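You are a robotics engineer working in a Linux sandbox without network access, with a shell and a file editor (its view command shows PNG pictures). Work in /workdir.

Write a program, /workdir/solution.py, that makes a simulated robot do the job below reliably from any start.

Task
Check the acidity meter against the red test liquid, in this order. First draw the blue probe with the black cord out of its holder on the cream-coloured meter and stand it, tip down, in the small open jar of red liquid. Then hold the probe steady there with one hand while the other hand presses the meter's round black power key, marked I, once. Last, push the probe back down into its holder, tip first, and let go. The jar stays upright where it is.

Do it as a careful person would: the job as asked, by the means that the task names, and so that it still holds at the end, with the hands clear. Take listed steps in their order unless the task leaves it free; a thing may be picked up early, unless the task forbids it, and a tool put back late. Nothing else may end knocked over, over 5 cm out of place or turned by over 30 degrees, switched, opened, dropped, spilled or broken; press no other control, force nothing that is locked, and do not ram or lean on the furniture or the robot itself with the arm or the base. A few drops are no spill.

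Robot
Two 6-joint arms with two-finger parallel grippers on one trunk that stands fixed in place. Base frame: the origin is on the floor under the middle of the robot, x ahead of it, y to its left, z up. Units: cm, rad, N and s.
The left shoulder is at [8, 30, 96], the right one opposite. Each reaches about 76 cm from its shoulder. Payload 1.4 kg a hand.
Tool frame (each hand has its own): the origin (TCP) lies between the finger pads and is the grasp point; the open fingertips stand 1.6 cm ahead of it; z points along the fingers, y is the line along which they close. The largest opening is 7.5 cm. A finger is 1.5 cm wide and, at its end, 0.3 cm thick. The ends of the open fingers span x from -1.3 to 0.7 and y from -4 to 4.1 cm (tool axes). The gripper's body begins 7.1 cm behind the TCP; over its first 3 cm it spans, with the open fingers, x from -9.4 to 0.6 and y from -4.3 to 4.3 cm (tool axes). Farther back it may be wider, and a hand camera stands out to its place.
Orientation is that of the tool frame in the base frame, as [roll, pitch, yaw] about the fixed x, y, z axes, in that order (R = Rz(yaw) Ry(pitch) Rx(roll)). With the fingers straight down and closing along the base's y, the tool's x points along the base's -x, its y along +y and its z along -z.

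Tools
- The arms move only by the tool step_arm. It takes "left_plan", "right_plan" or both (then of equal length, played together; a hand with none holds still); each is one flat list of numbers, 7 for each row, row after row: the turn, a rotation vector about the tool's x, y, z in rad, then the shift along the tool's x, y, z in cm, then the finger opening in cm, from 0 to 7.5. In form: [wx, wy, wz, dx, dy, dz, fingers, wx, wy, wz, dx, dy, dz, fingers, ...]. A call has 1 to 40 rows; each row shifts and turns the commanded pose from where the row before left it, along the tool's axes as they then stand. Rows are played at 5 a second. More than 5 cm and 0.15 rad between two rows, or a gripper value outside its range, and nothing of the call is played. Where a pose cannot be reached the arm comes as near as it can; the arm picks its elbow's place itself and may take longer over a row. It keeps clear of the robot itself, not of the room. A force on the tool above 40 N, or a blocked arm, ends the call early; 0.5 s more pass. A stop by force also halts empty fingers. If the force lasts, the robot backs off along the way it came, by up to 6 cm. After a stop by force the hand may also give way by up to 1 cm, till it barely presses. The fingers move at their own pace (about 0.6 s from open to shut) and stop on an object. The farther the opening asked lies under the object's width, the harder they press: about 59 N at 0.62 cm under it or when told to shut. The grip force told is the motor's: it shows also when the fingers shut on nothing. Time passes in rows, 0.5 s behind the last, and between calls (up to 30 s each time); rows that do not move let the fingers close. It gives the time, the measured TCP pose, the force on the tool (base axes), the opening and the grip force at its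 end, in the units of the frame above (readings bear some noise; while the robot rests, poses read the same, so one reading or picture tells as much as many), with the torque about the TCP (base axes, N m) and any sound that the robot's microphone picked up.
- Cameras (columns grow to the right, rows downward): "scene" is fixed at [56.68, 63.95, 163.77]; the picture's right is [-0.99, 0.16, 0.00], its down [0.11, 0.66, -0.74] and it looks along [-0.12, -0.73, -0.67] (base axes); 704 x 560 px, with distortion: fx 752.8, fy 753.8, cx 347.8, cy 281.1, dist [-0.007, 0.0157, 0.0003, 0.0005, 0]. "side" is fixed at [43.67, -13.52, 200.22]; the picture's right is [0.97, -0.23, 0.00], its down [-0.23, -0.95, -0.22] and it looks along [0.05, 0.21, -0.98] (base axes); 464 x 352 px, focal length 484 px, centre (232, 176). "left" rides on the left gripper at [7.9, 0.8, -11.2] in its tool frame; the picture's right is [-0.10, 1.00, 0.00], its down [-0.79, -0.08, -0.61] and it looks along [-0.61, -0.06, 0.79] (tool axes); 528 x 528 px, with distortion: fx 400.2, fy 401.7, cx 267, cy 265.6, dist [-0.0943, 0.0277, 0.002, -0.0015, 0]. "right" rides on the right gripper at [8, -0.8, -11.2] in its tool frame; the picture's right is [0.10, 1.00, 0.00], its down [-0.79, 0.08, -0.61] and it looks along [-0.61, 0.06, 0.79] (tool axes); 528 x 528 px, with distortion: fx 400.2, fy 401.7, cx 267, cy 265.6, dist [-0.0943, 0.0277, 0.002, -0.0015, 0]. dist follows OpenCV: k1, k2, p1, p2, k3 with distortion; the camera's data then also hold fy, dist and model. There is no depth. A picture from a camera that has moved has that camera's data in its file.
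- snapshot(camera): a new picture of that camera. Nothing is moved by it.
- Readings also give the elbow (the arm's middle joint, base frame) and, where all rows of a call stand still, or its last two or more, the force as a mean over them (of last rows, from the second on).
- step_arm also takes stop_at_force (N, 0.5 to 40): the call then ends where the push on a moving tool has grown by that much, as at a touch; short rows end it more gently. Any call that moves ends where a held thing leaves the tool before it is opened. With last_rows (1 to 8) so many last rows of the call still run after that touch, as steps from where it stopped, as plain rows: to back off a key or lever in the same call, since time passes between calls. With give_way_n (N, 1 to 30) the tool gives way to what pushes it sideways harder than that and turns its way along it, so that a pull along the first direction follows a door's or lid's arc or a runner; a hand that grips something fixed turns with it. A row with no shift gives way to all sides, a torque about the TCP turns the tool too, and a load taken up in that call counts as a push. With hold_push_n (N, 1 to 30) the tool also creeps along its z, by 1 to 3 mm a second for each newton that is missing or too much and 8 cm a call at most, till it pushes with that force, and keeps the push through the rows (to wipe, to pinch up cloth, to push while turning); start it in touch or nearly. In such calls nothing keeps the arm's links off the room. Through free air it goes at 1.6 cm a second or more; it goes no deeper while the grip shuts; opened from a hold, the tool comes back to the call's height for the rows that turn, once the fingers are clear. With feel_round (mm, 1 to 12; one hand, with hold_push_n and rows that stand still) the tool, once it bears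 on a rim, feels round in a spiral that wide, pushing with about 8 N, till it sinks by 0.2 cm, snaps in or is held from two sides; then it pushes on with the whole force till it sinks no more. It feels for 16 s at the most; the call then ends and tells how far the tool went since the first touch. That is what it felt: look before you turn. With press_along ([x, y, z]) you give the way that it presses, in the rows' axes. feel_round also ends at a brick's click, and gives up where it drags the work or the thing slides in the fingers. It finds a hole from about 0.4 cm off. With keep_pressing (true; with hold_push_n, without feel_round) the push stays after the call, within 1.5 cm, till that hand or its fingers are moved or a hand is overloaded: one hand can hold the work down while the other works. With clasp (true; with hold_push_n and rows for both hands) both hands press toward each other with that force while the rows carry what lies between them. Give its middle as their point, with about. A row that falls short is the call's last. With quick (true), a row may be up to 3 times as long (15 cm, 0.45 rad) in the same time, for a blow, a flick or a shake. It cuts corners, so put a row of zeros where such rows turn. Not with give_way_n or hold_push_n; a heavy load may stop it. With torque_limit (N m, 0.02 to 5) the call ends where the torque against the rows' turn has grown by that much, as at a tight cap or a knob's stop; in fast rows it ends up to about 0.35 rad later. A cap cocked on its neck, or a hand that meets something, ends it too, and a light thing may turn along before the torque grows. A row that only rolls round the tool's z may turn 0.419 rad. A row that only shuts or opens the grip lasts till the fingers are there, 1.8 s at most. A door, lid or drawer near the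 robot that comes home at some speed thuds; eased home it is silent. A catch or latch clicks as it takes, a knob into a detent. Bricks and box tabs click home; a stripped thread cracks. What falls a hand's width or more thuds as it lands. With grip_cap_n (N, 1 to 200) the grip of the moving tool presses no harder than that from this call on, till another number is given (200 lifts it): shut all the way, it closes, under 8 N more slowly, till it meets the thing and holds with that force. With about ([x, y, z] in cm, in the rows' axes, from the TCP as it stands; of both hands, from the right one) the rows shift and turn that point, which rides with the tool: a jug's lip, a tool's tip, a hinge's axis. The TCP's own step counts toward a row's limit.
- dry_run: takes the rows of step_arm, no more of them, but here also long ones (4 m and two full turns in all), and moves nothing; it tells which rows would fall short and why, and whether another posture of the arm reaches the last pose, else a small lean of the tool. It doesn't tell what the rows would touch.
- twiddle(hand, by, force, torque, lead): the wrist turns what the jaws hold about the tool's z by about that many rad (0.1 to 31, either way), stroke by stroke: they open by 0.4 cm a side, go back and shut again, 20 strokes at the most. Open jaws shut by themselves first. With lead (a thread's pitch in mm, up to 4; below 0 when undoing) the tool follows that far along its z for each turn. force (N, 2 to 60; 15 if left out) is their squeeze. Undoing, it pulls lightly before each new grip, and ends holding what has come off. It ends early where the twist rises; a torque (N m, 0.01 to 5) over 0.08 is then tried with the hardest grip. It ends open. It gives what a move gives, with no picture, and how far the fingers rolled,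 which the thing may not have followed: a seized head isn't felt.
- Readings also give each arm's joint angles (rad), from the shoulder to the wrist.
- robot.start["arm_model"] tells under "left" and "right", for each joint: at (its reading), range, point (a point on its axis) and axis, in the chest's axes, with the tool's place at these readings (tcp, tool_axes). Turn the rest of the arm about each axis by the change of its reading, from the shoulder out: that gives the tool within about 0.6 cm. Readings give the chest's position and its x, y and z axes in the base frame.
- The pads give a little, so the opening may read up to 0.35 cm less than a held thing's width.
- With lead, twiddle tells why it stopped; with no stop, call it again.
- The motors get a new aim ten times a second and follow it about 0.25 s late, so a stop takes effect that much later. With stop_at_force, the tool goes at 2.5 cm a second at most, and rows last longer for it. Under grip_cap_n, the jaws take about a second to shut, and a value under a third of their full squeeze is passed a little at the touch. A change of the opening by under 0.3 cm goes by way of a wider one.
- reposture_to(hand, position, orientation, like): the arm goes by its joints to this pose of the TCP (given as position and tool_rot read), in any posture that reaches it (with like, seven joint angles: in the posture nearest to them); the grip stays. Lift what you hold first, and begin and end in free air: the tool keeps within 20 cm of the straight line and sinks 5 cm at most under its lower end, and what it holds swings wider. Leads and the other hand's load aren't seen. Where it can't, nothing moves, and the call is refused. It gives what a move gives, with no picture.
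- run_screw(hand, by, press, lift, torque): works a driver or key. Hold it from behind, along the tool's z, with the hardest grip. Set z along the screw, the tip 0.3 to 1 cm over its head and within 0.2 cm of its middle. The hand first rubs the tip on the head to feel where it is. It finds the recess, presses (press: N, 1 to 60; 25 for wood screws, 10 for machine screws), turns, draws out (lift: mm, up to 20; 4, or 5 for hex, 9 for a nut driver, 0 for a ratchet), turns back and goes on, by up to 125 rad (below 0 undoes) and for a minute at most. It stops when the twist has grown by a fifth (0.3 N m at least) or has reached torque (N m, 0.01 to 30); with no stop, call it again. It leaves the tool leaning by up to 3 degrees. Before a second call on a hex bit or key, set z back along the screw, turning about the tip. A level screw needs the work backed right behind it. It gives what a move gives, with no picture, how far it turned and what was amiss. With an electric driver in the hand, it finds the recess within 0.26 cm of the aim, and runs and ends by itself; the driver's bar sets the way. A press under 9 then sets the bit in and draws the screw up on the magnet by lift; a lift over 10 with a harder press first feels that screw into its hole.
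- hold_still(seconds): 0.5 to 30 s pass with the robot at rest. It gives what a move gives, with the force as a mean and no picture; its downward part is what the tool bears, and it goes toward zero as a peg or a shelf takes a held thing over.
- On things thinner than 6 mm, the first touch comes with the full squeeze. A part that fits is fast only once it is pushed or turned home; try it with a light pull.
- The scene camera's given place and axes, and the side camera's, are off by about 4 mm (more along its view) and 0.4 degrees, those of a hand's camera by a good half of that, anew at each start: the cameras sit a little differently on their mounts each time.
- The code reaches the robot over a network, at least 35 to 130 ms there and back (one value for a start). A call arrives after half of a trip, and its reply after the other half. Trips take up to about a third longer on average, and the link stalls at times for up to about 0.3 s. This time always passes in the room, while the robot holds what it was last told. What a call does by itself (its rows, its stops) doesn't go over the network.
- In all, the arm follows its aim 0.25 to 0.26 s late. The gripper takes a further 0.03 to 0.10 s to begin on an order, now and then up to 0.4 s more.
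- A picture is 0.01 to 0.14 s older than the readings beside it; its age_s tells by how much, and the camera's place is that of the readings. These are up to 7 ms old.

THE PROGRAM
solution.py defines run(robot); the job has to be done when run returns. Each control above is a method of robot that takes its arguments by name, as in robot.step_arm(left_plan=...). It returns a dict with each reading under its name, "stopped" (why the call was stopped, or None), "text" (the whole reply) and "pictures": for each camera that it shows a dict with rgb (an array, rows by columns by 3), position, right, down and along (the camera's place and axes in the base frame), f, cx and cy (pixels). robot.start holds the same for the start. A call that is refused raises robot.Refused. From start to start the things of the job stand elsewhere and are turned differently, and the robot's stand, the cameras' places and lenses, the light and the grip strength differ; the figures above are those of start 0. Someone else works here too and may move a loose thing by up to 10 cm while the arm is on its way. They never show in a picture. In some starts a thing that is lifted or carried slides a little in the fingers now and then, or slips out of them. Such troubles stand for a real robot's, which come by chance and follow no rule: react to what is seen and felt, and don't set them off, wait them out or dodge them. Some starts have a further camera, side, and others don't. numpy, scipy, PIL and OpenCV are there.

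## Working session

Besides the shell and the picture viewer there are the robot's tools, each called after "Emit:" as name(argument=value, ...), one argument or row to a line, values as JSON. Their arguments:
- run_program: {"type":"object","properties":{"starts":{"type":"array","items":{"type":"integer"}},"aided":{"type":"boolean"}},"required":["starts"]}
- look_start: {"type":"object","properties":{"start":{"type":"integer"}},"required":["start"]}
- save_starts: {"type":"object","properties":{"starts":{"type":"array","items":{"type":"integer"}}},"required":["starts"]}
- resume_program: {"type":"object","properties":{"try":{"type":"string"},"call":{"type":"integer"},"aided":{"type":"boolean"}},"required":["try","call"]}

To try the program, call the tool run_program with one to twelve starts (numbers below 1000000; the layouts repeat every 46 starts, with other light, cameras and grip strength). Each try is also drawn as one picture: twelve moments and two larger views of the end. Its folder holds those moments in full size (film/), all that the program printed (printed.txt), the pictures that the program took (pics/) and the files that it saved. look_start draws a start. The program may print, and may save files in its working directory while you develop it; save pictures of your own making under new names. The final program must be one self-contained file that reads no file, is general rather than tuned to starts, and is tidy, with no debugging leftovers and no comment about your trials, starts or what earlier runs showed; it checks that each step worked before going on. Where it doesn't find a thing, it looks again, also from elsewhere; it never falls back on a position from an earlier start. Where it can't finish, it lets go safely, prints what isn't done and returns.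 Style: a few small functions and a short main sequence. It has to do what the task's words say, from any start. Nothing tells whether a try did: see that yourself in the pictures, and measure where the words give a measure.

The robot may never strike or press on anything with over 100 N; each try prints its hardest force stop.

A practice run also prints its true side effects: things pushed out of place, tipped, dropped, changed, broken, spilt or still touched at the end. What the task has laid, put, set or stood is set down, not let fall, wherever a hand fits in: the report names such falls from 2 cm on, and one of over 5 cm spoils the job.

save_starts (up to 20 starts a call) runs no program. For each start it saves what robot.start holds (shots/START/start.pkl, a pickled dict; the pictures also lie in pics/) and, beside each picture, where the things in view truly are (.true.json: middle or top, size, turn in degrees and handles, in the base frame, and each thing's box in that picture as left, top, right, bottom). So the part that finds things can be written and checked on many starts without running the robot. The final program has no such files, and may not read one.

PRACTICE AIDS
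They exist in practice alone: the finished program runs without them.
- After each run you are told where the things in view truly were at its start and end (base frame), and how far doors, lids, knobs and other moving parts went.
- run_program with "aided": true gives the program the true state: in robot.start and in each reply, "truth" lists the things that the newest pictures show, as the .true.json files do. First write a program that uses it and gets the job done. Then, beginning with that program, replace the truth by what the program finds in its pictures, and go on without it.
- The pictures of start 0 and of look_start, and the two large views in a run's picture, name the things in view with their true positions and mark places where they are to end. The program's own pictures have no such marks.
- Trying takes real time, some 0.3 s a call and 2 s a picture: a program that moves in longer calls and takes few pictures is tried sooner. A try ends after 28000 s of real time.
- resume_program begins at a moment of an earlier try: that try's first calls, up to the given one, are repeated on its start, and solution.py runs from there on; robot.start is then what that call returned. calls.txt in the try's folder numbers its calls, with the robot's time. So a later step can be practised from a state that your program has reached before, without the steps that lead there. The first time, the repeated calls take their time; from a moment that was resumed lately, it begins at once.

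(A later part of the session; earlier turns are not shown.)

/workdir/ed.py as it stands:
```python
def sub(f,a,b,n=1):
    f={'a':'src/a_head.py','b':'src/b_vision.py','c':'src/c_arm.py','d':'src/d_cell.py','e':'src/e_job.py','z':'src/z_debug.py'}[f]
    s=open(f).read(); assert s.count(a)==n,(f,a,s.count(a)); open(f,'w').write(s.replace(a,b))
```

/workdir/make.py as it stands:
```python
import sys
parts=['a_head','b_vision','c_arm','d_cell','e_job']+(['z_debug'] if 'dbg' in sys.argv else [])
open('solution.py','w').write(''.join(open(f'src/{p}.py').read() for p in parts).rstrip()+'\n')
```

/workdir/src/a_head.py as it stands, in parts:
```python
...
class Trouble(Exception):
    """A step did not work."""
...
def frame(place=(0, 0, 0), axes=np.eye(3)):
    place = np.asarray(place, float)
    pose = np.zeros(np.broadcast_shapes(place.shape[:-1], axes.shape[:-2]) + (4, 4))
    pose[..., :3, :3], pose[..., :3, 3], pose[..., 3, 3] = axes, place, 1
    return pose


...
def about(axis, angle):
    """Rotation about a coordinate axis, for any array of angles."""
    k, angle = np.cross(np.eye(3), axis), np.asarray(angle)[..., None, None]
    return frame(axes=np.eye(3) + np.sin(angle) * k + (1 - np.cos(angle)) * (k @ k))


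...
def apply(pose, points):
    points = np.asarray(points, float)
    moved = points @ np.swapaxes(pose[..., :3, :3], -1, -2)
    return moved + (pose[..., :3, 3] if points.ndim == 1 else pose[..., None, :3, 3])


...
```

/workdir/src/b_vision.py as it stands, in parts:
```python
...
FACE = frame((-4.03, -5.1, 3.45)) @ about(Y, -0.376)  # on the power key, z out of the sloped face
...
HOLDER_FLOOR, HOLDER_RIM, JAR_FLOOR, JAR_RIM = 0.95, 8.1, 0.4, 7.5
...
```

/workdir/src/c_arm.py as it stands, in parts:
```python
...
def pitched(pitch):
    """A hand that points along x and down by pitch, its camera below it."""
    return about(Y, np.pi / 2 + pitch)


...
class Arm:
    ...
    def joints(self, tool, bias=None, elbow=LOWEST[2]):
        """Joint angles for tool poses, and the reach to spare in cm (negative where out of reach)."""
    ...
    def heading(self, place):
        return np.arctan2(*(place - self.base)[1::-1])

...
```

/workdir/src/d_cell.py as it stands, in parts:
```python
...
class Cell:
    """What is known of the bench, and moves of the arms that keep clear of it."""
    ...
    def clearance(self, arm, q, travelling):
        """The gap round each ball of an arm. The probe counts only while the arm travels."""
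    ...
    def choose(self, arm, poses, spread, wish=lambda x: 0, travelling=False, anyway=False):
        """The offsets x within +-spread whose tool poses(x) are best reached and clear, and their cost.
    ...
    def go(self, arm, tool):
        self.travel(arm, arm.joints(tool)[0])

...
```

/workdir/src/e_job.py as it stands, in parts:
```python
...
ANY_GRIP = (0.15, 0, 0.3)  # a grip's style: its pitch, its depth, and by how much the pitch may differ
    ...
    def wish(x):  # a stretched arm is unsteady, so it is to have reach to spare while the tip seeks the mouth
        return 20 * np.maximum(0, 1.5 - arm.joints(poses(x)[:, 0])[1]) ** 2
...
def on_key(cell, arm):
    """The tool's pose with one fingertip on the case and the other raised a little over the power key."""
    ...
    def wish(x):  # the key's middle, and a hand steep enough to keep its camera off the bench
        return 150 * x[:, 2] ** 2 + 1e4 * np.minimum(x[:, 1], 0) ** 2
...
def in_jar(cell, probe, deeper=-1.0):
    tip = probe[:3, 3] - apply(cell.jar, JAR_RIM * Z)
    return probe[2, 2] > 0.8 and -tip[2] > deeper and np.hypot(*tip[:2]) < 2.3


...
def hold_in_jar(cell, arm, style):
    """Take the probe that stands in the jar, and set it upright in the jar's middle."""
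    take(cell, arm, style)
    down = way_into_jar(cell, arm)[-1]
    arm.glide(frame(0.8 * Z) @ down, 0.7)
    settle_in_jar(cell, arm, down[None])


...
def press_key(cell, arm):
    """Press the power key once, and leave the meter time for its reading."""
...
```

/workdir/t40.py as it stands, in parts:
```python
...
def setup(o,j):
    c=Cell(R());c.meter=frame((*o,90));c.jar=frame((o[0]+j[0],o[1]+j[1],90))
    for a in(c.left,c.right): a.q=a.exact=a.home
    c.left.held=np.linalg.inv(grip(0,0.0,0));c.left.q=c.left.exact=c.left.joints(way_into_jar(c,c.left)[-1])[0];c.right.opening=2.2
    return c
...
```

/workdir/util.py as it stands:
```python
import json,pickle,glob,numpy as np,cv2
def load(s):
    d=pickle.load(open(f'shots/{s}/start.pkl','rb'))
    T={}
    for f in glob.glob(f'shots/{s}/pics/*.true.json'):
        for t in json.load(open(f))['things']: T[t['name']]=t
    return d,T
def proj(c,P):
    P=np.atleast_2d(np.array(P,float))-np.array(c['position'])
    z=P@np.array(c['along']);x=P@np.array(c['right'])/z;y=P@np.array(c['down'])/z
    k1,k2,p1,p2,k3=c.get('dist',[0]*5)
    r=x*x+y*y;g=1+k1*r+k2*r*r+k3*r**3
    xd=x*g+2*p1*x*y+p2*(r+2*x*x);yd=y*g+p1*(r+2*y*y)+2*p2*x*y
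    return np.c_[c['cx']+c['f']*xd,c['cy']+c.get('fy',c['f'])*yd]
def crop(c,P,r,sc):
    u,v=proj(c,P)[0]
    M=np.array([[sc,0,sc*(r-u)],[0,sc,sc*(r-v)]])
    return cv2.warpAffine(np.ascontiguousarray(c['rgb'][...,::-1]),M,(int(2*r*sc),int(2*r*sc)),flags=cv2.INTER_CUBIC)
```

```bash
cd /workdir && export OMP_NUM_THREADS=1 OPENBLAS_NUM_THREADS=1 && python - <<'E'
from ed import sub
sub('d','''# Boxes (least and greatest corner, in the meter's frame) that the arms keep out of: the bench, the meter
# and its holder, and room for what stands to the right, to the left and behind.
KEEP_OUT = np.array([[(-41, -150, -50), (90, 150, 0)], [(-1, -1, 0), (1, 1, HOLDER_RIM)],
                     [(-7, -13, 0), (7, -2, 3.3)], [(-2.5, -13, 0), (7, -2, 5.2)], [(1.5, -13, 0), (7, -2, 7)],
''','''# Boxes (least and greatest corner, in the meter's frame) that the arms keep out of: the meter up to its sloped
# face, the bench, the holder, and room for what stands to the right, to the left and behind.
KEEP_OUT = np.array([[(-7, -13, 0), (7, -2, 7)], [(-41, -150, -50), (90, 150, 0)], [(-1, -1, 0), (1, 1, HOLDER_RIM)],
''')
sub('d','''        local, gaps = apply(np.linalg.inv(self.meter), centres), (cdist(centres, near[:, :3]) - near[:, 3]).min(1)
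        for low, high in KEEP_OUT:
            gaps = np.minimum(gaps, np.linalg.norm(local - local.clip(low, high), axis=1))
''','''        local = apply(np.linalg.inv(self.meter), centres)
        boxes = [np.linalg.norm(local - local.clip(low, high), axis=1) for low, high in KEEP_OUT]
        boxes[0] = np.maximum(boxes[0], apply(np.linalg.inv(FACE), local)[:, 2])
        gaps = np.minimum(np.min(boxes, 0), (cdist(centres, near[:, :3]) - near[:, 3]).min(1))
''')
sub('e','''        hand = about(Z, arm.heading(face[:3, 3]) + x[:, 0]) @ pitched(0.46 + x[:, 1])''','''        hand = frame(axes=cell.meter[:3, :3]) @ about(Z, 0.1 + x[:, 0]) @ pitched(0.46 + x[:, 1])''')
sub('e','''    def wish(x):  # the key's middle, and a hand steep enough to keep its camera off the bench
        return 150 * x[:, 2] ** 2 + 1e4 * np.minimum(x[:, 1], 0) ** 2
    return frame(-0.7 * Z) @ cell.choose(arm, poses, [0.6, 0.3, 0.4], wish)[0][0]''','''    def wish(x):  # the key's middle, and a hand square to the meter and steep enough to keep its camera off the bench
        return x ** 2 @ (15, 100, 150) + 1e4 * np.minimum(x[:, 1], 0) ** 2
    return frame(-0.7 * Z) @ cell.choose(arm, poses, [0.75, 0.3, 0.4], wish)[0][0]''')
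E
cat > t42.py <<'E'
from t40 import *
np.set_printoptions(precision=2,suppress=True,linewidth=200)
c0=Cell.choose
def ch(s,arm,*a,**k):
    r=c0(s,arm,*a,**k);global last;last=r;return r
Cell.choose=ch
for o in [(68.5,-22.4),(68.5,-12.4),(68.5,7.6),(73.5,-7.4),(73.5,2.6),(78.5,-2.4)]:
    for j in [(-25,10),(-13,4),(-15,0),(-23,-4),(-14,-3),(-12.5,-4),(-15,-6),(-18,-7.5)]:
        c=setup(o,j);a=c.right
        try:
            on_key(c,a);q,sp=a.joints(last[0][0]);G=c.clearance(a,q,False);G2=G.copy();G2[[5,6,10,11]]=9
            print(f'{str(o):14}{str(j):12}',f'yaw {np.degrees(.1+last[1][0]):4.0f} pitch {np.degrees(.46+last[1][1]):3.0f} x {last[1][2]:5.2f} gap {G.min():4.1f} other {G2.min():4.1f} b{G2.argmin():2d} spare {sp:4.1f} cost {last[2]:.0f}')
        except Trouble: print(o,j,'no room')
E
python t42.py
```

```text
(68.5, -22.4) (-25, 10)    yaw    6 pitch  31 x  0.00 gap  0.6 other  3.0 b26 spare 10.8 cost 21
(68.5, -22.4) (-13, 4)     yaw    6 pitch  31 x  0.00 gap  0.6 other  3.1 b26 spare 10.8 cost 21
(68.5, -22.4) (-15, 0)     yaw   14 pitch  31 x  0.00 gap  0.6 other  2.6 b16 spare 10.0 cost 22
(68.5, -22.4) (-23, -4)    yaw   17 pitch  31 x -0.00 gap  0.6 other  3.2 b26 spare  9.6 cost 22
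(68.5, -22.4) (-14, -3)    yaw   34 pitch  33 x  0.03 gap  0.6 other  1.8 b16 spare  6.4 cost 32
(68.5, -22.4) (-12.5, -4)  yaw   26 pitch  43 x  0.03 gap  0.4 other  0.4 b16 spare  3.3 cost 48
(68.5, -22.4) (-15, -6)    yaw   34 pitch  36 x  0.03 gap  0.6 other  1.4 b16 spare  5.3 cost 35
(68.5, -22.4) (-18, -7.5)  yaw   36 pitch  32 x  0.01 gap  0.6 other  3.1 b25 spare  6.8 cost 27
(68.5, -12.4) (-25, 10)    yaw    7 pitch  31 x  0.00 gap  0.6 other  3.1 b26 spare  9.9 cost 21
(68.5, -12.4) (-13, 4)     yaw    6 pitch  31 x  0.00 gap  0.6 other  3.0 b26 spare 10.1 cost 21
(68.5, -12.4) (-15, 0)     yaw   13 pitch  31 x  0.00 gap  0.6 other  2.5 b16 spare  9.5 cost 22
(68.5, -12.4) (-23, -4)    yaw   16 pitch  30 x  0.01 gap  0.6 other  2.9 b26 spare  9.8 cost 21
(68.5, -12.4) (-14, -3)    yaw   35 pitch  35 x  0.04 gap  0.6 other  1.3 b16 spare  6.2 cost 37
(68.5, -12.4) (-12.5, -4)  yaw   43 pitch  31 x  0.33 gap  0.4 other  0.4 b18 spare  6.0 cost 97
(68.5, -12.4) (-15, -6)    yaw   36 pitch  41 x  0.03 gap  0.6 other  0.8 b16 spare  3.3 cost 45
(68.5, -12.4) (-18, -7.5)  yaw   36 pitch  34 x  0.01 gap  0.6 other  2.3 b 4 spare  6.1 cost 30
(68.5, 7.6)   (-25, 10)    yaw    6 pitch  31 x  0.00 gap  0.6 other  3.0 b26 spare  2.8 cost 21
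(68.5, 7.6)   (-13, 4)     yaw    5 pitch  30 x -0.00 gap  0.6 other  3.0 b26 spare  2.8 cost 21
(68.5, 7.6)   (-15, 0)     yaw   17 pitch  31 x  0.01 gap  0.6 other  2.5 b16 spare  3.0 cost 22
(68.5, 7.6)   (-23, -4)    yaw   16 pitch  30 x  0.00 gap  0.6 other  3.0 b26 spare  3.2 cost 21
(68.5, 7.6)   (-14, -3)    yaw   34 pitch  34 x  0.04 gap  0.6 other  1.0 b16 spare  1.5 cost 38
(68.5, 7.6)   (-12.5, -4)  yaw   44 pitch  29 x  0.25 gap  0.4 other  0.4 b16 spare  2.6 cost 101
(68.5, 7.6)   (-15, -6)    yaw   37 pitch  34 x  0.02 gap  0.5 other  0.5 b16 spare  1.4 cost 47
(68.5, 7.6)   (-18, -7.5)  yaw   35 pitch  34 x  0.01 gap  0.6 other  2.8 b19 spare  1.4 cost 28
(73.5, -7.4)  (-25, 10)    yaw    5 pitch  30 x  0.00 gap  0.6 other  3.0 b26 spare  4.5 cost 21
(73.5, -7.4)  (-13, 4)     yaw    6 pitch  30 x -0.00 gap  0.6 other  3.0 b26 spare  4.5 cost 21
(73.5, -7.4)  (-15, 0)     yaw   15 pitch  31 x  0.01 gap  0.6 other  2.5 b16 spare  4.0 cost 22
(73.5, -7.4)  (-23, -4)    yaw   15 pitch  30 x  0.00 gap  0.6 other  2.8 b26 spare  4.5 cost 21
(73.5, -7.4)  (-14, -3)    yaw   32 pitch  34 x  0.04 gap  0.6 other  1.0 b16 spare  1.5 cost 37
(73.5, -7.4)  (-12.5, -4)  yaw   44 pitch  30 x  0.31 gap  0.4 other  0.4 b18 spare  1.4 cost 101
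(73.5, -7.4)  (-15, -6)    yaw   37 pitch  33 x  0.05 gap  0.4 other  0.4 b16 spare  1.3 cost 48
(73.5, -7.4)  (-18, -7.5)  yaw   36 pitch  33 x  0.01 gap  0.6 other  2.3 b 4 spare  1.5 cost 30
(73.5, 2.6)   (-25, 10)    yaw    8 pitch  30 x -0.00 gap  0.6 other  2.7 b26 spare  1.5 cost 21
(73.5, 2.6)   (-13, 4)     yaw    7 pitch  30 x  0.00 gap  0.6 other  2.7 b26 spare  1.4 cost 21
(73.5, 2.6)   (-15, 0)     yaw   17 pitch  30 x  0.01 gap  0.6 other  2.5 b16 spare  1.5 cost 23
(73.5, 2.6)   (-23, -4)    yaw   16 pitch  30 x -0.00 gap  0.6 other  2.8 b26 spare  1.5 cost 21
(73.5, 2.6)   (-14, -3)    yaw   37 pitch  28 x  0.04 gap  0.6 other  1.3 b16 spare  1.3 cost 40
(73.5, 2.6)   (-12.5, -4)  yaw   43 pitch  28 x  0.32 gap  0.4 other  0.4 b16 spare  0.3 cost 111
(73.5, 2.6)   (-15, -6)    yaw   38 pitch  28 x  0.05 gap  0.6 other  0.6 b16 spare  1.2 cost 56
(73.5, 2.6)   (-18, -7.5)  yaw   38 pitch  27 x  0.02 gap  0.6 other  2.1 b20 spare  1.4 cost 32
(78.5, -2.4)  (-25, 10)    yaw    7 pitch  26 x -0.04 gap  0.6 other  1.6 b26 spare  0.4 cost 35
(78.5, -2.4)  (-13, 4)     yaw    7 pitch  26 x -0.04 gap  0.6 other  1.6 b26 spare  0.5 cost 35
(78.5, -2.4)  (-15, 0)     yaw   12 pitch  26 x -0.05 gap  0.6 other  1.6 b26 spare  0.4 cost 39
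(78.5, -2.4)  (-23, -4)    yaw   15 pitch  26 x -0.07 gap  0.6 other  1.6 b26 spare  0.3 cost 38
(78.5, -2.4)  (-14, -3)    yaw   26 pitch  25 x -0.05 gap  0.5 other  0.5 b16 spare  0.1 cost 80
(78.5, -2.4) (-12.5, -4) no room
(78.5, -2.4)  (-15, -6)    yaw   36 pitch  21 x  0.20 gap  0.4 other  0.4 b16 spare  0.1 cost 186
(78.5, -2.4)  (-18, -7.5)  yaw   31 pitch  24 x -0.10 gap  0.5 other  0.5 b20 spare  0.0 cost 98
```

```bash
cd /workdir && cat lg.sh; grep -v "steer\|calib\|fingers \[" runs/034_start1017/log.txt | awk '$1>=58 && $1<=156' | grep -v "choose\|ink\|meter?" | cut -c1-150 | awk '/ jar /{k=$4$5$6; if(k==p) next; p=k} {print}' | head -90
```

```text
#!/bin/bash
# brief log: lg.sh run [pattern-to-drop]
sed '/Traceback/,$d' runs/$1/log.txt | grep -vE "${2:-choose |calib|fingers|watch|  gap |jar \[}" | sed 's/  */ /g; s/\[ /[/g; s/ \]/]/g; s/ lag \[[^]]*\]//; s/ gap [0-9.]* err/ e/' | cut -c1-150
 62   150        jar [-33.09   0.7 ] [0.   0.58 0.75] 
 62   150        probe [-32.4    0.72   8.06] tip [-33.4    0.69   0.63] tilt 7.7 [0.48 0.62 0.58] 
 62   150        held [-0.2  -0.07 11.75] pitch -11 gap 1.4
 62   150    let_go right
 63   152        gap r 4.52
 64   157        follow r [-38.28   0.13  14.24] [ 5. -2. -0.] el 2.4 lag [ 0.5 -0.3  0.3  0.   0.9 -0.7] gap 4.52 err [ 0.1  -0.04 -0.02]
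 67   157      jar [-33.13   0.64] [0.   0.53 0.78] 
 67   157      probe [-32.02   0.93   7.83] tip [-34.62   0.68   0.8 ] tilt 20.5 [0.31 0.69 0.6 ] 
 67   157    hold_in_jar left
 67   157      take left
 67   157        watch right
 68   160            gap r 7.51
 69   169            follow r [-41.98  -7.71  16.41] [53. 48.  0.] el 1.7 lag [-0.2  0.2 -0.4  0.5 -0.4 -0.1] gap 7.51 err [ 0.14  0.01 -0.14]
 71   169        jar [-33.3    0.42] [0.42 0.83] 
 71   169        probe [-32.05   0.63   7.72] tip [-34.69   0.48   0.7 ] tilt 20.6 [0.65 0.6 ] 
 72   172          gap l 4.52
 73   176          follow l [-34.33   4.74  14.61] [-46.  21. -15.] el 2.0 lag [ 0.1  0.9  0.  -0.4 -0.  -0.4] gap 4.52 err [-0.22 -0.02 -0.09]
 76   176        jar [-33.29   0.44] [0.   0.53 0.86] 
 76   176        probe [-31.96   0.87   7.95] tip [-34.62   0.67   0.94] tilt 20.9 [0.5  0.67 0.58] 
 77   182          follow l [-30.3    1.08  12.58] [-43.  23. -15.] el 1.8 lag [-0.1  0.8 -1.  -0.2 -0.2 -0.1] gap 4.52 err [-0.16  0.06 -0.13]
 78   185          gap l 1.46
 80   197        follow l [-33.66   0.56   1.18] [-46.   9.  -0.] el 2.12 lag [-0.1 -0.6  0.2 -1.1  0.4  0.4] gap 1.46 err [-0.16  0.04 -0.52]
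 80   197      settle_in_jar left
 81   199          follow l [-33.44   0.5    0.84] [-47.   9.  -0.] el 2.14 lag [ 0.   0.6  0.6 -1.   0.1  0.4] gap 1.46 err [-0.05  0.06 -0.06]
 87   204        jar [-33.25   0.32] [0.   0.53 0.78] 
 87   204        probe [-32.92  -0.05   7.96] tip [-32.99  -0.01   0.46] tilt 0.6 [0.4  0.69 0.5 ] 
 87   204        held [-0.15  0.07 12.9 ] pitch 7 gap 1.46
 87   204    press_key right
 88   208        gap r 2.2
 88   208      hover right
 89   215          follow r [-5.2  -6.81 11.1 ] [ 8. 20. 12.] el 0.55 lag [ 0.3  0.4  0.4 -0.7  0.6  0.6] gap 2.2 err [ 0.07 -0.04  0.32]
 91   215        jar [-33.24   0.33] [0.   0.81] 
 91   215      press right
 92   219          follow r [-5.11 -6.76  6.28] [ 7. 24. 11.] el 0.49 lag [ 0.2  0.3  0.4 -0.2  0.2  0.4] gap 2.2 err [ 0.   -0.04  0.12]
116   238        TEXT heard: click
119   244      hover right
120   248          follow r [-5.3  -6.8  11.05] [ 8. 20. 11.] el 0.51 lag [ 0.2  1.3 -1.6  1.   0.4  0.6] gap 2.2 err [-0.05 -0.04  0.23]
122   248        METER [-0.14  0.11 -0.  ] 1.6
122   248        jar [-33.25   0.32] [0.   0.78] 
123   255  put_back
123   255    watch right
124   258        gap r 7.51
125   266        follow r [-44.19  -8.19  16.94] [37. 45. -1.] el 1.86 lag [ 0.6 -0.1 -0.   0.5  0.1  0.2] gap 7.51 err [-0.04 -0.26 -0.04]
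125   266    let_go left
126   268        gap l 4.45
127   273        follow l [-37.99   5.21  13.76] [-47.   8.  -0.] el 2.38 lag [ 0.3 -0.3  0.1  0.7  0.4  0.4] gap 4.45 err [-0.14 -0.03  0.08]
130   273      jar [-33.18   0.45] [0.   0.53 0.83] 
130   273      probe [-32.38   1.58   7.91] tip [-33.22  -0.79   0.84] tilt 19.6 [0.5  0.73 0.52] 
130   273    fetch
130   273      hold_in_jar right
130   273        take right
130   273          watch left
131   276              gap l 7.45
132   284              follow l [-40.67  10.49  17.86] [-53.  48.   2.] el 1.54 lag [-0.3  1.  -1.2  0.8  0.2  0.2] gap 7.45 err [-0.09  0.14 -0.12]
134   284          jar [-33.11   0.53] [0.47 0.86] 
134   284          probe [-32.45   1.85   7.86] tip [-33.23  -0.61   0.82] tilt 20.1 [0.6  0.52] 
135   287            gap r 4.54
136   293            follow r [-36.55  -1.65  13.54] [47.  4. -8.] el 2.44 lag [ 0.1  0.6  0.5 -1.2 -0.1 -0. ] gap 4.54 err [ 0.05 -0.2  -0.22]
139   293          jar [-33.16   0.47] [0.   0.39 0.89] 
139   293          probe [-32.13   1.38   7.69] tip [-33.01  -0.95   0.61] tilt 19.4 [0.44 0.62 0.38] 
140   299            follow r [-32.26   2.23  12.76] [43.  3. -9.] el 2.27 lag [ 0.5  0.7 -0.8 -0.4  0.9  0.1] gap 4.54 err [-0.04 -0.18 -0.15]
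141   302            gap r 1.42
143   312          follow r [-33.85  -0.19   1.33] [27. -5. -1.] el 2.39 lag [ 0.3  0.2 -0.  -1.2  0.5  0.6] gap 1.42 err [-0.12 -0.22 -0.42]
143   312        settle_in_jar right
144   314            follow r [-33.73  -0.08   0.51] [27. -5. -0.] el 2.4 lag [ 0.4  0.5  0.1 -0.9  0.6  0.4] gap 1.42 err [-0.   -0.16 -0.45]
150   318          jar [-32.86   0.21] [0.   0.53 0.81] 
150   318          probe [-32.13   0.96   8.03] tip [-32.67   0.71   0.55] tilt 4.6 [0.54 0.58 0.56] 
150   318          held [-0.98 -0.   12.49] pitch -11 gap 1.42
150   318      lift_out right
151   325          follow r [-33.55  -0.05   8.76] [27. -5. -0.] el 2.22 lag [ 0.3 -0.6 -1.   0.   0.4  0.1] gap 1.42 err [-0.03 -0.16 -0.65]
155   327        jar [-32.85   0.18] [0.   0.67 0.86] 
155   327        probe [-32.27   0.8   17.11] tip [-32.72   0.51   9.63] tilt 4.1 [0.54 0.92 1.  ] 
155   327        held [-1.18 -0.2  12.78] pitch -10 gap 1.42
155   327    stand_in_holder right
155   327      carry right
156   333          follow l [-54.87  43.88  25.62] [21. 56.  7.] el 1.44 lag [-0.5  0.3 -0.8  0.7 -0.5 -0.3] gap 7.45 err [-0.24  0.05  0.17]
```

```bash
cd /workdir && export OMP_NUM_THREADS=1 OPENBLAS_NUM_THREADS=1 && python - <<'E'
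from ed import sub
sub('e','''    """Tool poses that bring the held probe from over the jar down to its floor."""''','''    """Tool poses that bring the held probe from over the jar down to its floor. It leans a little away from
    the hand, which is the best side for it to rest on when it is let go."""''')
sub('e','''                 @ about(Y, x[:, 1]) @ frame(-3.5 * Z) @ np.linalg.inv(arm.held))''','''                 @ about(Y, 0.06 + x[:, 1]) @ frame(-3.5 * Z) @ np.linalg.inv(arm.held))''')
sub('e','cell.choose(arm, poses, [1.0, 0.18])[0]','cell.choose(arm, poses, [1.0, 0.13])[0]')
sub('e','''def fetch(cell):''','''def steady(cell):
    """Have the left hand hold the probe, if that stands alone in the jar."""
    if cell.probe is not None and in_jar(cell, cell.probe):
        hold_in_jar(cell, cell.left, cell.style if cell.carrier is cell.left else ANY_GRIP)


def fetch(cell):''')
sub('e','''    if cell.left.held is None:
        hold_in_jar(cell, cell.left, cell.style if cell.carrier is cell.left else ANY_GRIP)
    press_key(cell, cell.right)
''','''    steady(cell)
    if cell.left.held is None:
        raise Trouble('the probe has not stayed in the jar')
    press_key(cell, cell.right)
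''')
sub('e','''    """Push the probe back into its holder."""
''','''    """Push the probe back into its holder."""
    steady(cell)
''')
E
grep -n "def steady" -A5 src/e_job.py; grep -n "^def measure" -A32 src/e_job.py
```

```text
298:def steady(cell):
299-    """Have the left hand hold the probe, if that stands alone in the jar."""
300-    if cell.probe is not None and in_jar(cell, cell.probe):
301-        hold_in_jar(cell, cell.left, cell.style if cell.carrier is cell.left else ANY_GRIP)
302-
303-
374:def measure(cell):
375-    """Stand the probe in the red liquid, and hold it there with the left hand while the right presses the key."""
376-    if not in_jar(cell, cell.probe):
377-        fetch(cell)
378-        stand_in_jar(cell, cell.carrier)
379-        if cell.carrier is cell.right or not COLLAR < np.linalg.inv(cell.left.held)[2, 3] < GRIP + 0.8:
380-            let_go(cell, cell.carrier)
381-    steady(cell)
382-    if cell.left.held is None:
383-        raise Trouble('the probe has not stayed in the jar')
384-    press_key(cell, cell.right)
385-
386-
387-def put_back(cell):
388-    """Push the probe back into its holder."""
389-    steady(cell)
390-    if cell.left.held is not None:
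391-        cell.watch(cell.right, sights(cell, cell.jar[:3, 3]))
392-        (lift_out if cell.carrier is cell.left else let_go)(cell, cell.left)
393-    if cell.probe is not None and not is_home(cell):
394-        fetch(cell)
395-    if cell.probe is None:
396-        stand_in_holder(cell, cell.carrier)
397-        let_go(cell, cell.carrier)
398-    clear_hands(cell)
399-    if not is_home(cell):
400-        raise Trouble('the probe has not stayed in its holder')
401-
402-
403-def clear_hands(cell):
404-    """Let go of the probe where it stands safely, draw both arms back and see where the probe is."""
405-    for arm in (cell.left, cell.right):
406-        if arm.held is not None:
```

```bash
cd /workdir && export OMP_NUM_THREADS=1 OPENBLAS_NUM_THREADS=1 && timeout 500 python mock.py 14 34 25 35 28 8 41 3 27 5:3.14 | grep -v "^no side" | sed 's/cleared [0-9]* //g' | cut -c1-130; cp -r src bak/src12; python make.py dbg
```

```text
34 [68.5 -2.4] [-14.2  -3.3]      t 193 pics 72 cpu 12 gap 0.6 cost 40.7 []
14 [68.5 -2.4] [-14.6  -3.3]      t 198 pics 72 cpu 12 gap 0.6 cost 37.3 []
25 [73.5 -7.4] [-22.2  -4.1] swap t 290 pics 102 cpu 12 gap 0.6 cost 22.2 []
35 [73.5 -7.4] [-14.9  -0.4] swap t 290 pics 102 cpu 13 gap 0.6 cost 24.1 []
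8 [73.5  2.6] [-30.   -0.7]      t 213 pics 72 cpu 12 gap 0.6 cost 20.9 []
28 [68.5  7.6] [-23.5  -7.3]      t 203 pics 72 cpu 13 gap 0.6 cost 24.0 []
41 [ 68.5 -22.4] [-18.5  11.7] swap t 279 pics 102 cpu 9 gap 0.6 cost 20.8 []
3 [78.5 -2.4] [-34.1   7.9] swap t 306 pics 102 cpu 10 gap 0.5 cost 142.1 []
27 [78.5 -2.4] [-33.9  15.3] swap t 299 pics 102 cpu 10 gap 0.5 cost 144.5 []
Not done: putting the probe back (the right arm has no room there).
5 [78.5 -2.4] [-33.1   0.4] swap t 364 pics 110 cpu 12 gap 0.5 cost 141.0 [' choose the right arm has no room there ', ' choose th
```

Emit:
run_program(
  starts=[1072,1092,1083,1093,1086,1066,1099,1061,1085,1091,1082,1084],
)

```text
start 1072: the program ran to its end; ended at 320 s after 185 calls; force stops 0; side effects: none; picture: runs/035_start1072/film.png
truly, at the start (base frame, cm): meter probe middle [68.5, -2.4, 98.5], turned -90.0 degrees; red buffer jar middle [53.9, -5.7, 93.7], turned 132.0 degrees; meter power key middle [64.5, -7.5, 93.4], slid to -0.0 (shut 0.0, open 0.2); probe holder top [68.5, -2.4, 90.9], turned -90.0 degrees; tube clamp lever middle [37.4, -58.5, 101.0], turned to -0.0 degrees (shut 0.0, open 70.0); pump inlet tube middle [36.5, -57.2, 93.3]; yellow screw cap middle [47.0, 40.0, 97.1], turned -90.0 degrees; red screw cap middle [42.0, 19.0, 90.7], turned -90.0 degrees; tube connector middle [34.7, -57.9, 90.7], turned -52.0 degrees; yellow buffer jar middle [47.0, 40.0, 93.7], turned -90.0 degrees; pump direction switch middle [41.3, -59.5, 103.9], turned to 0.0 degrees (shut -25.0, open 25.0); pump rotor middle [38.7, -64.4, 96.2], turned to 0.0 degrees (shut 0.0, open 360.0); white screw cap middle [45.0, 50.0, 97.1], turned -90.0 degrees; sample jar middle [45.0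, 50.0, 93.7], turned -90.0 degrees; feed tube middle [32.4, -72.0, 94.7]; peristaltic pump middle [46.4, -62.0, 98.2], turned -73.0 degrees
truly, at the end (base frame, cm): meter probe middle [68.6, -2.4, 98.5], turned -90.0 degrees; red buffer jar middle [54.0, -5.7, 93.7], turned 133.0 degrees; meter power key middle [64.6, -7.4, 93.4], slid to -0.0 (shut 0.0, open 0.2); probe holder top [68.6, -2.3, 90.9], turned -90.0 degrees; tube clamp lever middle [37.4, -58.5, 101.0], turned to -0.0 degrees (shut 0.0, open 70.0); pump direction switch middle [41.3, -59.5, 103.9], turned to 0.0 degrees (shut -25.0, open 25.0); yellow screw cap middle [47.0, 40.0, 97.1], turned -90.0 degrees; white screw cap middle [45.0, 50.0, 97.1], turned -90.0 degrees; pump inlet tube middle [36.5, -57.2, 93.3]; green test lead middle [53.6, -46.7, 109.5]; yellow buffer jar middle [47.0, 40.0, 93.7], turned -90.0 degrees; sample jar middle [45.0, 50.0, 93.7], turned -90.0 degrees; tube connector middle [34.7, -57.9, 90.7], turned -52.0 degrees; pump track shoe middle [38.4, -64.5, 99.5], slid to -0.0 (shut 0.0, open 0.6); green crocodile clip middle [43.8, -65.4, 118.7], turned -90.0 degrees; pump rotor middle [38.7, -64.4, 96.2], turned to 0.0 degrees (shut 0.0, open 360.0)
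truly, parts that move: meter power key slides from 0 (shut) to 2 (open) mm: -0 at the start, -0 to 0.8 on the way, -0 at the end; tube clamp lever turns from 0 (shut) to 70 (open) degrees: -0 at the start, -0 to -0 on the way, -0 at the end; pump direction switch turns from -25 (shut) to 25 (open) degrees: 0 at the start, 0 to 0 on the way, 0 at the end; pump rotor turns from 0 (shut) to 360 (open) degrees: 0 at the start, 0 to 0 on the way, 0 at the end; calibration key slides from 0 (shut) to 2 (open) mm: -0 at the start, -0 to -0 on the way, -0 at the end; dial turns from 0 (shut) to 355 (open) degrees: 0 at the start, 0 to 0 on the way, 0 at the end; supply power switch turns from -12 (shut) to 12 (open) degrees: -12 at the start, -12 to -12 on the way, -12 at the end; output key slides from 0 (shut) to 2 (open) mm: -0 at the start, -0 to -0 on the way, -0 at the end
cleared 185

start 1092: the program ran to its end; ended at 276 s after 164 calls; force stops 0; side effects: none; picture: runs/035_start1092/film.png
truly, at the start (base frame, cm): meter probe middle [68.5, -2.4, 98.5], turned -90.0 degrees; red buffer jar middle [54.3, -5.7, 93.7], turned -175.0 degrees; meter power key middle [64.5, -7.5, 93.4], slid to -0.0 (shut 0.0, open 0.2); probe holder top [68.5, -2.4, 90.9], turned -90.0 degrees; tube connector middle [34.7, -57.9, 90.7], turned -52.0 degrees; white screw cap middle [45.0, 50.0, 97.1], turned -90.0 degrees; pump track shoe middle [38.4, -64.5, 99.5], slid to -0.0 (shut 0.0, open 0.6); sample jar middle [45.0, 50.0, 93.7], turned -90.0 degrees; pump rotor middle [38.7, -64.4, 96.2], turned to 0.0 degrees (shut 0.0, open 360.0); yellow screw cap middle [47.0, 40.0, 97.1], turned -90.0 degrees; yellow buffer jar middle [47.0, 40.0,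 93.7], turned -90.0 degrees; feed tube middle [32.4, -72.0, 94.7]; pump speed knob middle [43.8, -66.6, 104.1], turned to 135.0 degrees (shut 0.0, open 270.0); peristaltic pump middle [46.4, -62.0, 98.2], turned -73.0 degrees; flow cell middle [40.1, -69.7, 114.3], turned -90.0 degrees; green test lead middle [53.6, -46.7, 109.5]
truly, at the end (base frame, cm): meter probe middle [68.8, -2.0, 98.5], turned -91.0 degrees; red buffer jar middle [54.3, -5.7, 93.7], turned -175.0 degrees; meter power key middle [64.6, -7.2, 93.4], slid to -0.0 (shut 0.0, open 0.2); probe holder top [68.6, -2.2, 90.9], turned -91.0 degrees; tube clamp lever middle [37.4, -58.5, 101.0], turned to -0.0 degrees (shut 0.0, open 70.0); pump direction switch middle [41.3, -59.5, 103.9], turned to 0.0 degrees (shut -25.0, open 25.0); white screw cap middle [45.0, 50.0, 97.1], turned -90.0 degrees; yellow screw cap middle [47.0, 40.0, 97.1], turned -90.0 degrees; pump inlet tube middle [36.5, -57.2, 93.3]; green test lead middle [53.6, -46.7, 109.5]; sample jar middle [45.0, 50.0, 93.7], turned -90.0 degrees; yellow buffer jar middle [47.0, 40.0, 93.7], turned -90.0 degrees; pump track shoe middle [38.4, -64.5, 99.5], slid to -0.0 (shut 0.0, open 0.6); tube connector middle [34.7, -57.9, 90.7], turned -52.0 degrees; flow cell middle [40.1, -69.7, 114.3], turned -90.0 degrees; pump rotor middle [38.7, -64.4, 96.2], turned to 0.0 degrees (shut 0.0, open 360.0)
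truly, parts that move: meter power key slides from 0 (shut) to 2 (open) mm: -0 at the start, -0 to 0.7 on the way, -0 at the end; pump track shoe slides from 0 (shut) to 6 (open) mm: -0 at the start, -0 to -0 on the way, -0 at the end; pump rotor turns from 0 (shut) to 360 (open) degrees: 0 at the start, 0 to 0 on the way, 0 at the end; pump speed knob turns from 0 (shut) to 270 (open) degrees: 135 at the start, 135 to 135 on the way, 135 at the end; calibration key slides from 0 (shut) to 2 (open) mm: -0 at the start, -0 to -0 on the way, -0 at the end; dial turns from 0 (shut) to 355 (open) degrees: 0 at the start, 0 to 0 on the way, 0 at the end; supply power switch turns from -12 (shut) to 12 (open) degrees: -12 at the start, -12 to -12 on the way, -12 at the end; output key slides from 0 (shut) to 2 (open) mm: -0 at the start, -0 to -0 on the way, -0 at the end
cleared 164

start 1083: the program ran to its end; ended at 409 s after 194 calls; force stops 0; side effects: none; picture: runs/035_start1083/film.png
truly, at the start (base frame, cm): meter probe middle [73.5, -7.4, 98.5], turned -90.0 degrees; red buffer jar middle [51.3, -11.5, 93.7], turned -33.0 degrees; meter power key middle [69.5, -12.5, 93.4], slid to -0.0 (shut 0.0, open 0.2); probe holder top [73.5, -7.4, 90.9], turned -90.0 degrees; yellow buffer jar middle [52.0, 35.0, 93.7], turned -90.0 degrees; red screw cap middle [47.0, 14.0, 90.7], turned -90.0 degrees; yellow screw cap middle [52.0, 35.0, 97.1], turned -90.0 degrees; sample jar middle [50.0, 45.0, 93.7], turned -90.0 degrees; white screw cap middle [50.0, 45.0, 97.1], turned -90.0 degrees; supply power switch middle [64.8, -28.8, 93.5], turned to -12.0 degrees (shut -12.0, open 12.0); thumb nut middle [64.5, 25.0, 93.3], turned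 -90.0 degrees; current knob middle [64.1, -38.0, 93.6], turned to 0.0 degrees (shut 0.0, open 270.0); output key middle [65.0, -32.4, 93.6], slid to -0.0 (shut 0.0, open 0.2); thumb nut middle [64.5, 17.0, 93.3], turned -90.0 degrees; bench scale tare button middle [66.1, 42.6, 91.9], slid to -0.0 (shut 0.0, open 0.2); tube fitting middle [68.5, 26.0, 91.2], turned -90.0 degrees
truly, at the end (base frame, cm): meter probe middle [73.7, -7.4, 98.5], turned -104.0 degrees; red buffer jar middle [51.3, -11.5, 93.7], turned -33.0 degrees; meter power key middle [69.5, -12.5, 93.4], slid to -0.0 (shut 0.0, open 0.2); probe holder top [73.5, -7.4, 90.9], turned -90.0 degrees; white screw cap middle [50.0, 45.0, 97.1], turned -90.0 degrees; tube clamp lever middle [42.4, -63.5, 101.0], turned to -0.0 degrees (shut 0.0, open 70.0); yellow screw cap middle [52.0, 35.0, 97.1], turned -90.0 degrees; sample jar middle [50.0, 45.0, 93.7], turned -90.0 degrees; pump direction switch middle [46.3, -64.5, 103.9], turned to 0.0 degrees (shut -25.0, open 25.0); yellow buffer jar middle [52.0, 35.0, 93.7], turned -90.0 degrees; pump inlet tube middle [41.5, -62.2, 93.3]; tube connector middle [39.7, -62.9, 90.7], turned -52.0 degrees; green test lead middle [58.6, -51.7, 109.5]; pump track shoe middle [43.4, -69.5, 99.5], slid to -0.0 (shut 0.0, open 0.6); green crocodile clip middle [48.8, -70.4, 118.7], turned -90.0 degrees; pump rotor middle [43.7, -69.4, 96.2], turned to 0.0 degrees (shut 0.0, open 360.0)
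truly, parts that move: meter power key slides from 0 (shut) to 2 (open) mm: -0 at the start, -0 to 0.6 on the way, -0 at the end; supply power switch turns from -12 (shut) to 12 (open) degrees: -12 at the start, -12 to -12 on the way, -12 at the end; current knob turns from 0 (shut) to 270 (open) degrees: 0 at the start, 0 to 0 on the way, 0 at the end; output key slides from 0 (shut) to 2 (open) mm: -0 at the start, -0 to -0 on the way, -0 at the end; bench scale tare button slides from 0 (shut) to 2 (open) mm: -0 at the start, -0 to -0 on the way, -0 at the end; calibration key slides from 0 (shut) to 2 (open) mm: -0 at the start, -0 to -0 on the way, -0 at the end; pump speed knob turns from 0 (shut) to 270 (open) degrees: 135 at the start, 135 to 135 on the way, 135 at the end; dial turns from 0 (shut) to 355 (open) degrees: 0 at the start, 0 to 0 on the way, 0 at the end
no side
cleared 194

start 1093: the program ran to its end; ended at 378 s after 217 calls; force stops 0; side effects: none; picture: runs/035_start1093/film.png
truly, at the start (base frame, cm): meter probe middle [73.5, -7.4, 98.5], turned -90.0 degrees; red buffer jar middle [58.6, -7.8, 93.7], turned -105.0 degrees; meter power key middle [69.5, -12.5, 93.4], slid to -0.0 (shut 0.0, open 0.2); probe holder top [73.5, -7.4, 90.9], turned -90.0 degrees; yellow buffer jar middle [52.0, 35.0, 93.7], turned -90.0 degrees; red screw cap middle [47.0, 14.0, 90.7], turned -90.0 degrees; yellow screw cap middle [52.0, 35.0, 97.1], turned -90.0 degrees; sample jar middle [50.0, 45.0, 93.7], turned -90.0 degrees; white screw cap middle [50.0, 45.0, 97.1], turned -90.0 degrees; supply power switch middle [64.8, -28.8, 93.5], turned to -12.0 degrees (shut -12.0, open 12.0); thumb nut middle [64.5, 25.0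, 93.3], turned -90.0 degrees; current knob middle [64.1, -38.0, 93.6], turned to 0.0 degrees (shut 0.0, open 270.0); thumb nut middle [64.5, 17.0, 93.3], turned -90.0 degrees; tube clamp lever middle [42.4, -63.5, 101.0], turned to -0.0 degrees (shut 0.0, open 70.0); bench scale tare button middle [66.1, 42.6, 91.9], slid to -0.0 (shut 0.0, open 0.2); salt-crusted titanium electrode middle [67.7, 33.8, 90.0], turned -98.0 degrees
truly, at the end (base frame, cm): meter probe middle [73.6, -7.4, 98.5], turned -106.0 degrees; red buffer jar middle [58.7, -7.8, 93.7], turned -104.0 degrees; meter power key middle [69.5, -12.4, 93.4], slid to -0.0 (shut 0.0, open 0.2); probe holder top [73.5, -7.3, 90.9], turned -90.0 degrees; white screw cap middle [50.0, 45.0, 97.1], turned -90.0 degrees; tube clamp lever middle [42.4, -63.5, 101.0], turned to -0.0 degrees (shut 0.0, open 70.0); yellow screw cap middle [52.0, 35.0, 97.1], turned -90.0 degrees; sample jar middle [50.0, 45.0, 93.7], turned -90.0 degrees; pump direction switch middle [46.3, -64.5, 103.9], turned to 0.0 degrees (shut -25.0, open 25.0); pump inlet tube middle [41.5, -62.2, 93.3]; yellow buffer jar middle [52.0, 35.0, 93.7], turned -90.0 degrees; tube connector middle [39.7, -62.9, 90.7], turned -52.0 degrees; green test lead middle [58.6, -51.7, 109.5]; pump track shoe middle [43.4, -69.5, 99.5], slid to -0.0 (shut 0.0, open 0.6); green crocodile clip middle [48.8, -70.4, 118.7], turned -90.0 degrees; pump rotor middle [43.7, -69.4, 96.2], turned to 0.0 degrees (shut 0.0, open 360.0)
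truly, parts that move: meter power key slides from 0 (shut) to 2 (open) mm: -0 at the start, -0 to 0.6 on the way, -0 at the end; supply power switch turns from -12 (shut) to 12 (open) degrees: -12 at the start, -12 to -12 on the way, -12 at the end; current knob turns from 0 (shut) to 270 (open) degrees: 0 at the start, 0 to 0 on the way, 0 at the end; tube clamp lever turns from 0 (shut) to 70 (open) degrees: -0 at the start, -0 to -0 on the way, -0 at the end; bench scale tare button slides from 0 (shut) to 2 (open) mm: -0 at the start, -0 to -0 on the way, -0 at the end; calibration key slides from 0 (shut) to 2 (open) mm: -0 at the start, -0 to -0 on the way, -0 at the end; dial turns from 0 (shut) to 355 (open) degrees: 0 at the start, 0 to 0 on the way, 0 at the end; output key slides from 0 (shut) to 2 (open) mm: -0 at the start, -0 to -0 on the way, -0 at the end
cleared 217

start 1086: the program ran to its end; ended at 295 s after 157 calls; force stops 0; side effects: none; picture: runs/035_start1086/film.png
truly, at the start (base frame, cm): meter probe middle [68.5, 7.6, 98.5], turned -90.0 degrees; red buffer jar middle [45.0, 0.3, 93.7], turned -24.0 degrees; meter power key middle [64.5, 2.5, 93.4], slid to -0.0 (shut 0.0, open 0.2); probe holder top [68.5, 7.6, 90.9], turned -90.0 degrees; tube clamp lever middle [37.4, -48.5, 101.0], turned to -0.0 degrees (shut 0.0, open 70.0); pump inlet tube middle [36.5, -47.2, 93.3]; tube connector middle [34.7, -47.9, 90.7], turned -52.0 degrees; red screw cap middle [42.0, 29.0, 90.7], turned -90.0 degrees; pump track shoe middle [38.4, -54.5, 99.5], slid to -0.0 (shut 0.0, open 0.6); pump rotor middle [38.7, -54.4, 96.2], turned to 0.0 degrees (shut 0.0, open 360.0); feed tube middle [32.4, -62.0, 94.7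]; cell feed line middle [39.4, -61.7, 102.2]; flow cell middle [40.1, -59.7, 114.3], turned -90.0 degrees; peristaltic pump middle [46.4, -52.0, 98.2], turned -73.0 degrees; yellow screw cap middle [47.0, 50.0, 97.1], turned -90.0 degrees; green crocodile clip middle [43.8, -55.4, 118.7], turned -90.0 degrees
truly, at the end (base frame, cm): meter probe middle [68.4, 7.7, 98.5], turned -95.0 degrees; red buffer jar middle [45.0, 0.3, 93.7], turned -24.0 degrees; meter power key middle [64.6, 2.7, 93.4], slid to -0.0 (shut 0.0, open 0.2); probe holder top [68.6, 7.8, 90.9], turned -91.0 degrees; tube clamp lever middle [37.4, -48.5, 101.0], turned to -0.0 degrees (shut 0.0, open 70.0); pump direction switch middle [41.3, -49.5, 103.9], turned to 0.0 degrees (shut -25.0, open 25.0); green crocodile clip middle [43.8, -55.4, 118.7], turned -90.0 degrees; pump track shoe middle [38.4, -54.5, 99.5], slid to -0.0 (shut 0.0, open 0.6); pump inlet tube middle [36.5, -47.2, 93.3]; flow cell middle [40.1, -59.7, 114.3], turned -90.0 degrees; tube connector middle [34.7, -47.9, 90.7], turned -52.0 degrees; pump rotor middle [38.7, -54.4, 96.2], turned to 0.0 degrees (shut 0.0, open 360.0); yellow crocodile clip middle [39.2, -63.0, 119.6], turned -90.0 degrees; cell feed line middle [39.4, -61.7, 102.2]; green test lead middle [53.6, -36.7, 109.5]; yellow screw cap middle [47.0, 50.0, 97.1], turned -90.0 degrees
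truly, parts that move: meter power key slides from 0 (shut) to 2 (open) mm: -0 at the start, -0 to 0.7 on the way, -0 at the end; tube clamp lever turns from 0 (shut) to 70 (open) degrees: -0 at the start, -0 to -0 on the way, -0 at the end; pump track shoe slides from 0 (shut) to 6 (open) mm: -0 at the start, -0 to -0 on the way, -0 at the end; pump rotor turns from 0 (shut) to 360 (open) degrees: 0 at the start, 0 to 0 on the way, 0 at the end; clamp jaw turns from 0 (shut) to 8 (open) degrees: 0 at the start, 0 to 0 on the way, 0 at the end; calibration key slides from 0 (shut) to 2 (open) mm: -0 at the start, -0 to -0 on the way, -0 at the end; dial turns from 0 (shut) to 355 (open) degrees: 0 at the start, 0 to 0 on the way, 0 at the end; supply power switch turns from -12 (shut) to 12 (open) degrees: -12 at the start, -12 to -12 on the way, -12 at the end
no side
cleared 157

start 1066: the program ran to its end; ended at 296 s after 162 calls; force stops 0; side effects: none; picture: runs/035_start1066/film.png
truly, at the start (base frame, cm): meter probe middle [73.5, 2.6, 98.5], turned -90.0 degrees; red buffer jar middle [43.5, 1.9, 93.7], turned 132.0 degrees; meter power key middle [69.5, -2.5, 93.4], slid to -0.0 (shut 0.0, open 0.2); probe holder top [73.5, 2.6, 90.9], turned -90.0 degrees; red screw cap middle [47.0, 24.0, 90.7], turned -90.0 degrees; yellow buffer jar middle [52.0, 45.0, 93.7], turned -90.0 degrees; yellow screw cap middle [52.0, 45.0, 97.1], turned -90.0 degrees; sample jar middle [50.0, 55.0, 93.7], turned -90.0 degrees; white screw cap middle [50.0, 55.0, 97.1], turned -90.0 degrees; current knob middle [64.1, -28.0, 93.6], turned to 0.0 degrees (shut 0.0, open 270.0); thumb nut middle [64.5, 27.0, 93.3], turned -90.0 degrees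; thumb nut middle [64.5, 35.0, 93.3], turned -90.0 degrees; output key middle [65.0, -22.4, 93.6], slid to -0.0 (shut 0.0, open 0.2); peristaltic pump middle [51.4, -57.0, 98.2], turned -73.0 degrees; counter zero key middle [65.0, -29.2, 98.3], slid to -0.0 (shut 0.0, open 0.2); supply power switch middle [64.8, -18.8, 93.5], turned to -12.0 degrees (shut -12.0, open 12.0)
truly, at the end (base frame, cm): meter probe middle [73.7, 2.5, 98.5], turned -89.0 degrees; red buffer jar middle [43.5, 1.9, 93.7], turned 133.0 degrees; meter power key middle [69.5, -2.5, 93.4], slid to -0.0 (shut 0.0, open 0.2); probe holder top [73.5, 2.6, 90.9], turned -90.0 degrees; tube clamp lever middle [42.4, -53.5, 101.0], turned to -0.0 degrees (shut 0.0, open 70.0); pump direction switch middle [46.3, -54.5, 103.9], turned to 0.0 degrees (shut -25.0, open 25.0); pump inlet tube middle [41.5, -52.2, 93.3]; pump track shoe middle [43.4, -59.5, 99.5], slid to -0.0 (shut 0.0, open 0.6); tube connector middle [39.7, -52.9, 90.7], turned -52.0 degrees; green crocodile clip middle [48.8, -60.4, 118.7], turned -90.0 degrees; flow cell middle [45.1, -64.7, 114.3], turned -90.0 degrees; pump rotor middle [43.7, -59.4, 96.2], turned to 0.0 degrees (shut 0.0, open 360.0); yellow screw cap middle [52.0, 45.0, 97.1], turned -90.0 degrees; pump speed knob middle [48.8, -61.6, 104.1], turned to 135.0 degrees (shut 0.0, open 270.0); white screw cap middle [50.0, 55.0, 97.1], turned -90.0 degrees; yellow crocodile clip middle [44.2, -68.0, 119.6], turned -90.0 degrees
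truly, parts that move: meter power key slides from 0 (shut) to 2 (open) mm: -0 at the start, -0 to 0.6 on the way, -0 at the end; current knob turns from 0 (shut) to 270 (open) degrees: 0 at the start, 0 to 0 on the way, 0 at the end; output key slides from 0 (shut) to 2 (open) mm: -0 at the start, -0 to -0 on the way, -0 at the end; counter zero key slides from 0 (shut) to 2 (open) mm: -0 at the start, -0 to -0 on the way, -0 at the end; supply power switch turns from -12 (shut) to 12 (open) degrees: -12 at the start, -12 to -12 on the way, -12 at the end; pump speed knob turns from 0 (shut) to 270 (open) degrees: 135 at the start, 135 to 135 on the way, 135 at the end; calibration key slides from 0 (shut) to 2 (open) mm: -0 at the start, -0 to -0 on the way, -0 at the end; dial turns from 0 (shut) to 355 (open) degrees: 0 at the start, 0 to 0 on the way, 0 at the end
cleared 162

start 1099: the program ran to its end; ended at 357 s after 210 calls; force stops 0; side effects: buffer was pushed out of place; picture: runs/035_start1099/film.png
truly, at the start (base frame, cm): meter probe middle [68.5, -22.4, 98.5], turned -90.0 degrees; red buffer jar middle [50.0, -10.7, 93.7], turned -83.0 degrees; meter power key middle [64.5, -27.5, 93.4], slid to -0.0 (shut 0.0, open 0.2); probe holder top [68.5, -22.4, 90.9], turned -90.0 degrees; white screw cap middle [45.0, 30.0, 97.1], turned -90.0 degrees; sample jar middle [45.0, 30.0, 93.7], turned -90.0 degrees; yellow screw cap middle [47.0, 20.0, 97.1], turned -90.0 degrees; yellow buffer jar middle [47.0, 20.0, 93.7], turned -90.0 degrees; bench scale tare button middle [61.1, 27.6, 91.9], slid to -0.0 (shut 0.0, open 0.2); heat knob middle [57.6, 46.0, 93.2], turned to 0.0 degrees (shut 0.0, open 270.0); red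 screw cap middle [42.0, -1.0, 90.7], turned -90.0 degrees; thumb nut middle [59.5, 10.0, 93.3], turned -90.0 degrees; green test lead middle [53.6, -66.7, 109.5]; current knob middle [59.1, -53.0, 93.6], turned to 0.0 degrees (shut 0.0, open 270.0); supply power switch middle [59.8, -43.8, 93.5], turned to -12.0 degrees (shut -12.0, open 12.0); counter zero key middle [60.0, -54.2, 98.3], slid to -0.0 (shut 0.0, open 0.2)
truly, at the end (base frame, cm): meter probe middle [68.3, -22.5, 98.5], turned -103.0 degrees; red buffer jar middle [50.0, -12.8, 93.7], turned -17.0 degrees; meter power key middle [64.5, -27.5, 93.4], slid to -0.0 (shut 0.0, open 0.2); probe holder top [68.5, -22.4, 90.9], turned -90.0 degrees; white screw cap middle [45.0, 30.0, 97.1], turned -90.0 degrees; sample jar middle [45.0, 30.0, 93.7], turned -90.0 degrees; yellow screw cap middle [47.0, 20.0, 97.1], turned -90.0 degrees; yellow buffer jar middle [47.0, 20.0, 93.7], turned -90.0 degrees; green test lead middle [53.6, -66.7, 109.5]; heat knob middle [57.6, 46.0, 93.2], turned to 0.0 degrees (shut 0.0, open 270.0); green banana plug middle [62.7, -50.2, 102.5], turned -90.0 degrees; supply power switch middle [59.8, -43.8, 93.5], turned to -12.0 degrees (shut -12.0, open 12.0); counter zero key middle [60.0, -54.2, 98.3], slid to -0.0 (shut 0.0, open 0.2); output key middle [60.0, -47.4, 93.6], slid to -0.0 (shut 0.0, open 0.2); current knob middle [59.1, -53.0, 93.6], turned to 0.0 degrees (shut 0.0, open 270.0); yellow banana plug middle [64.5, -54.0, 102.5], turned -90.0 degrees
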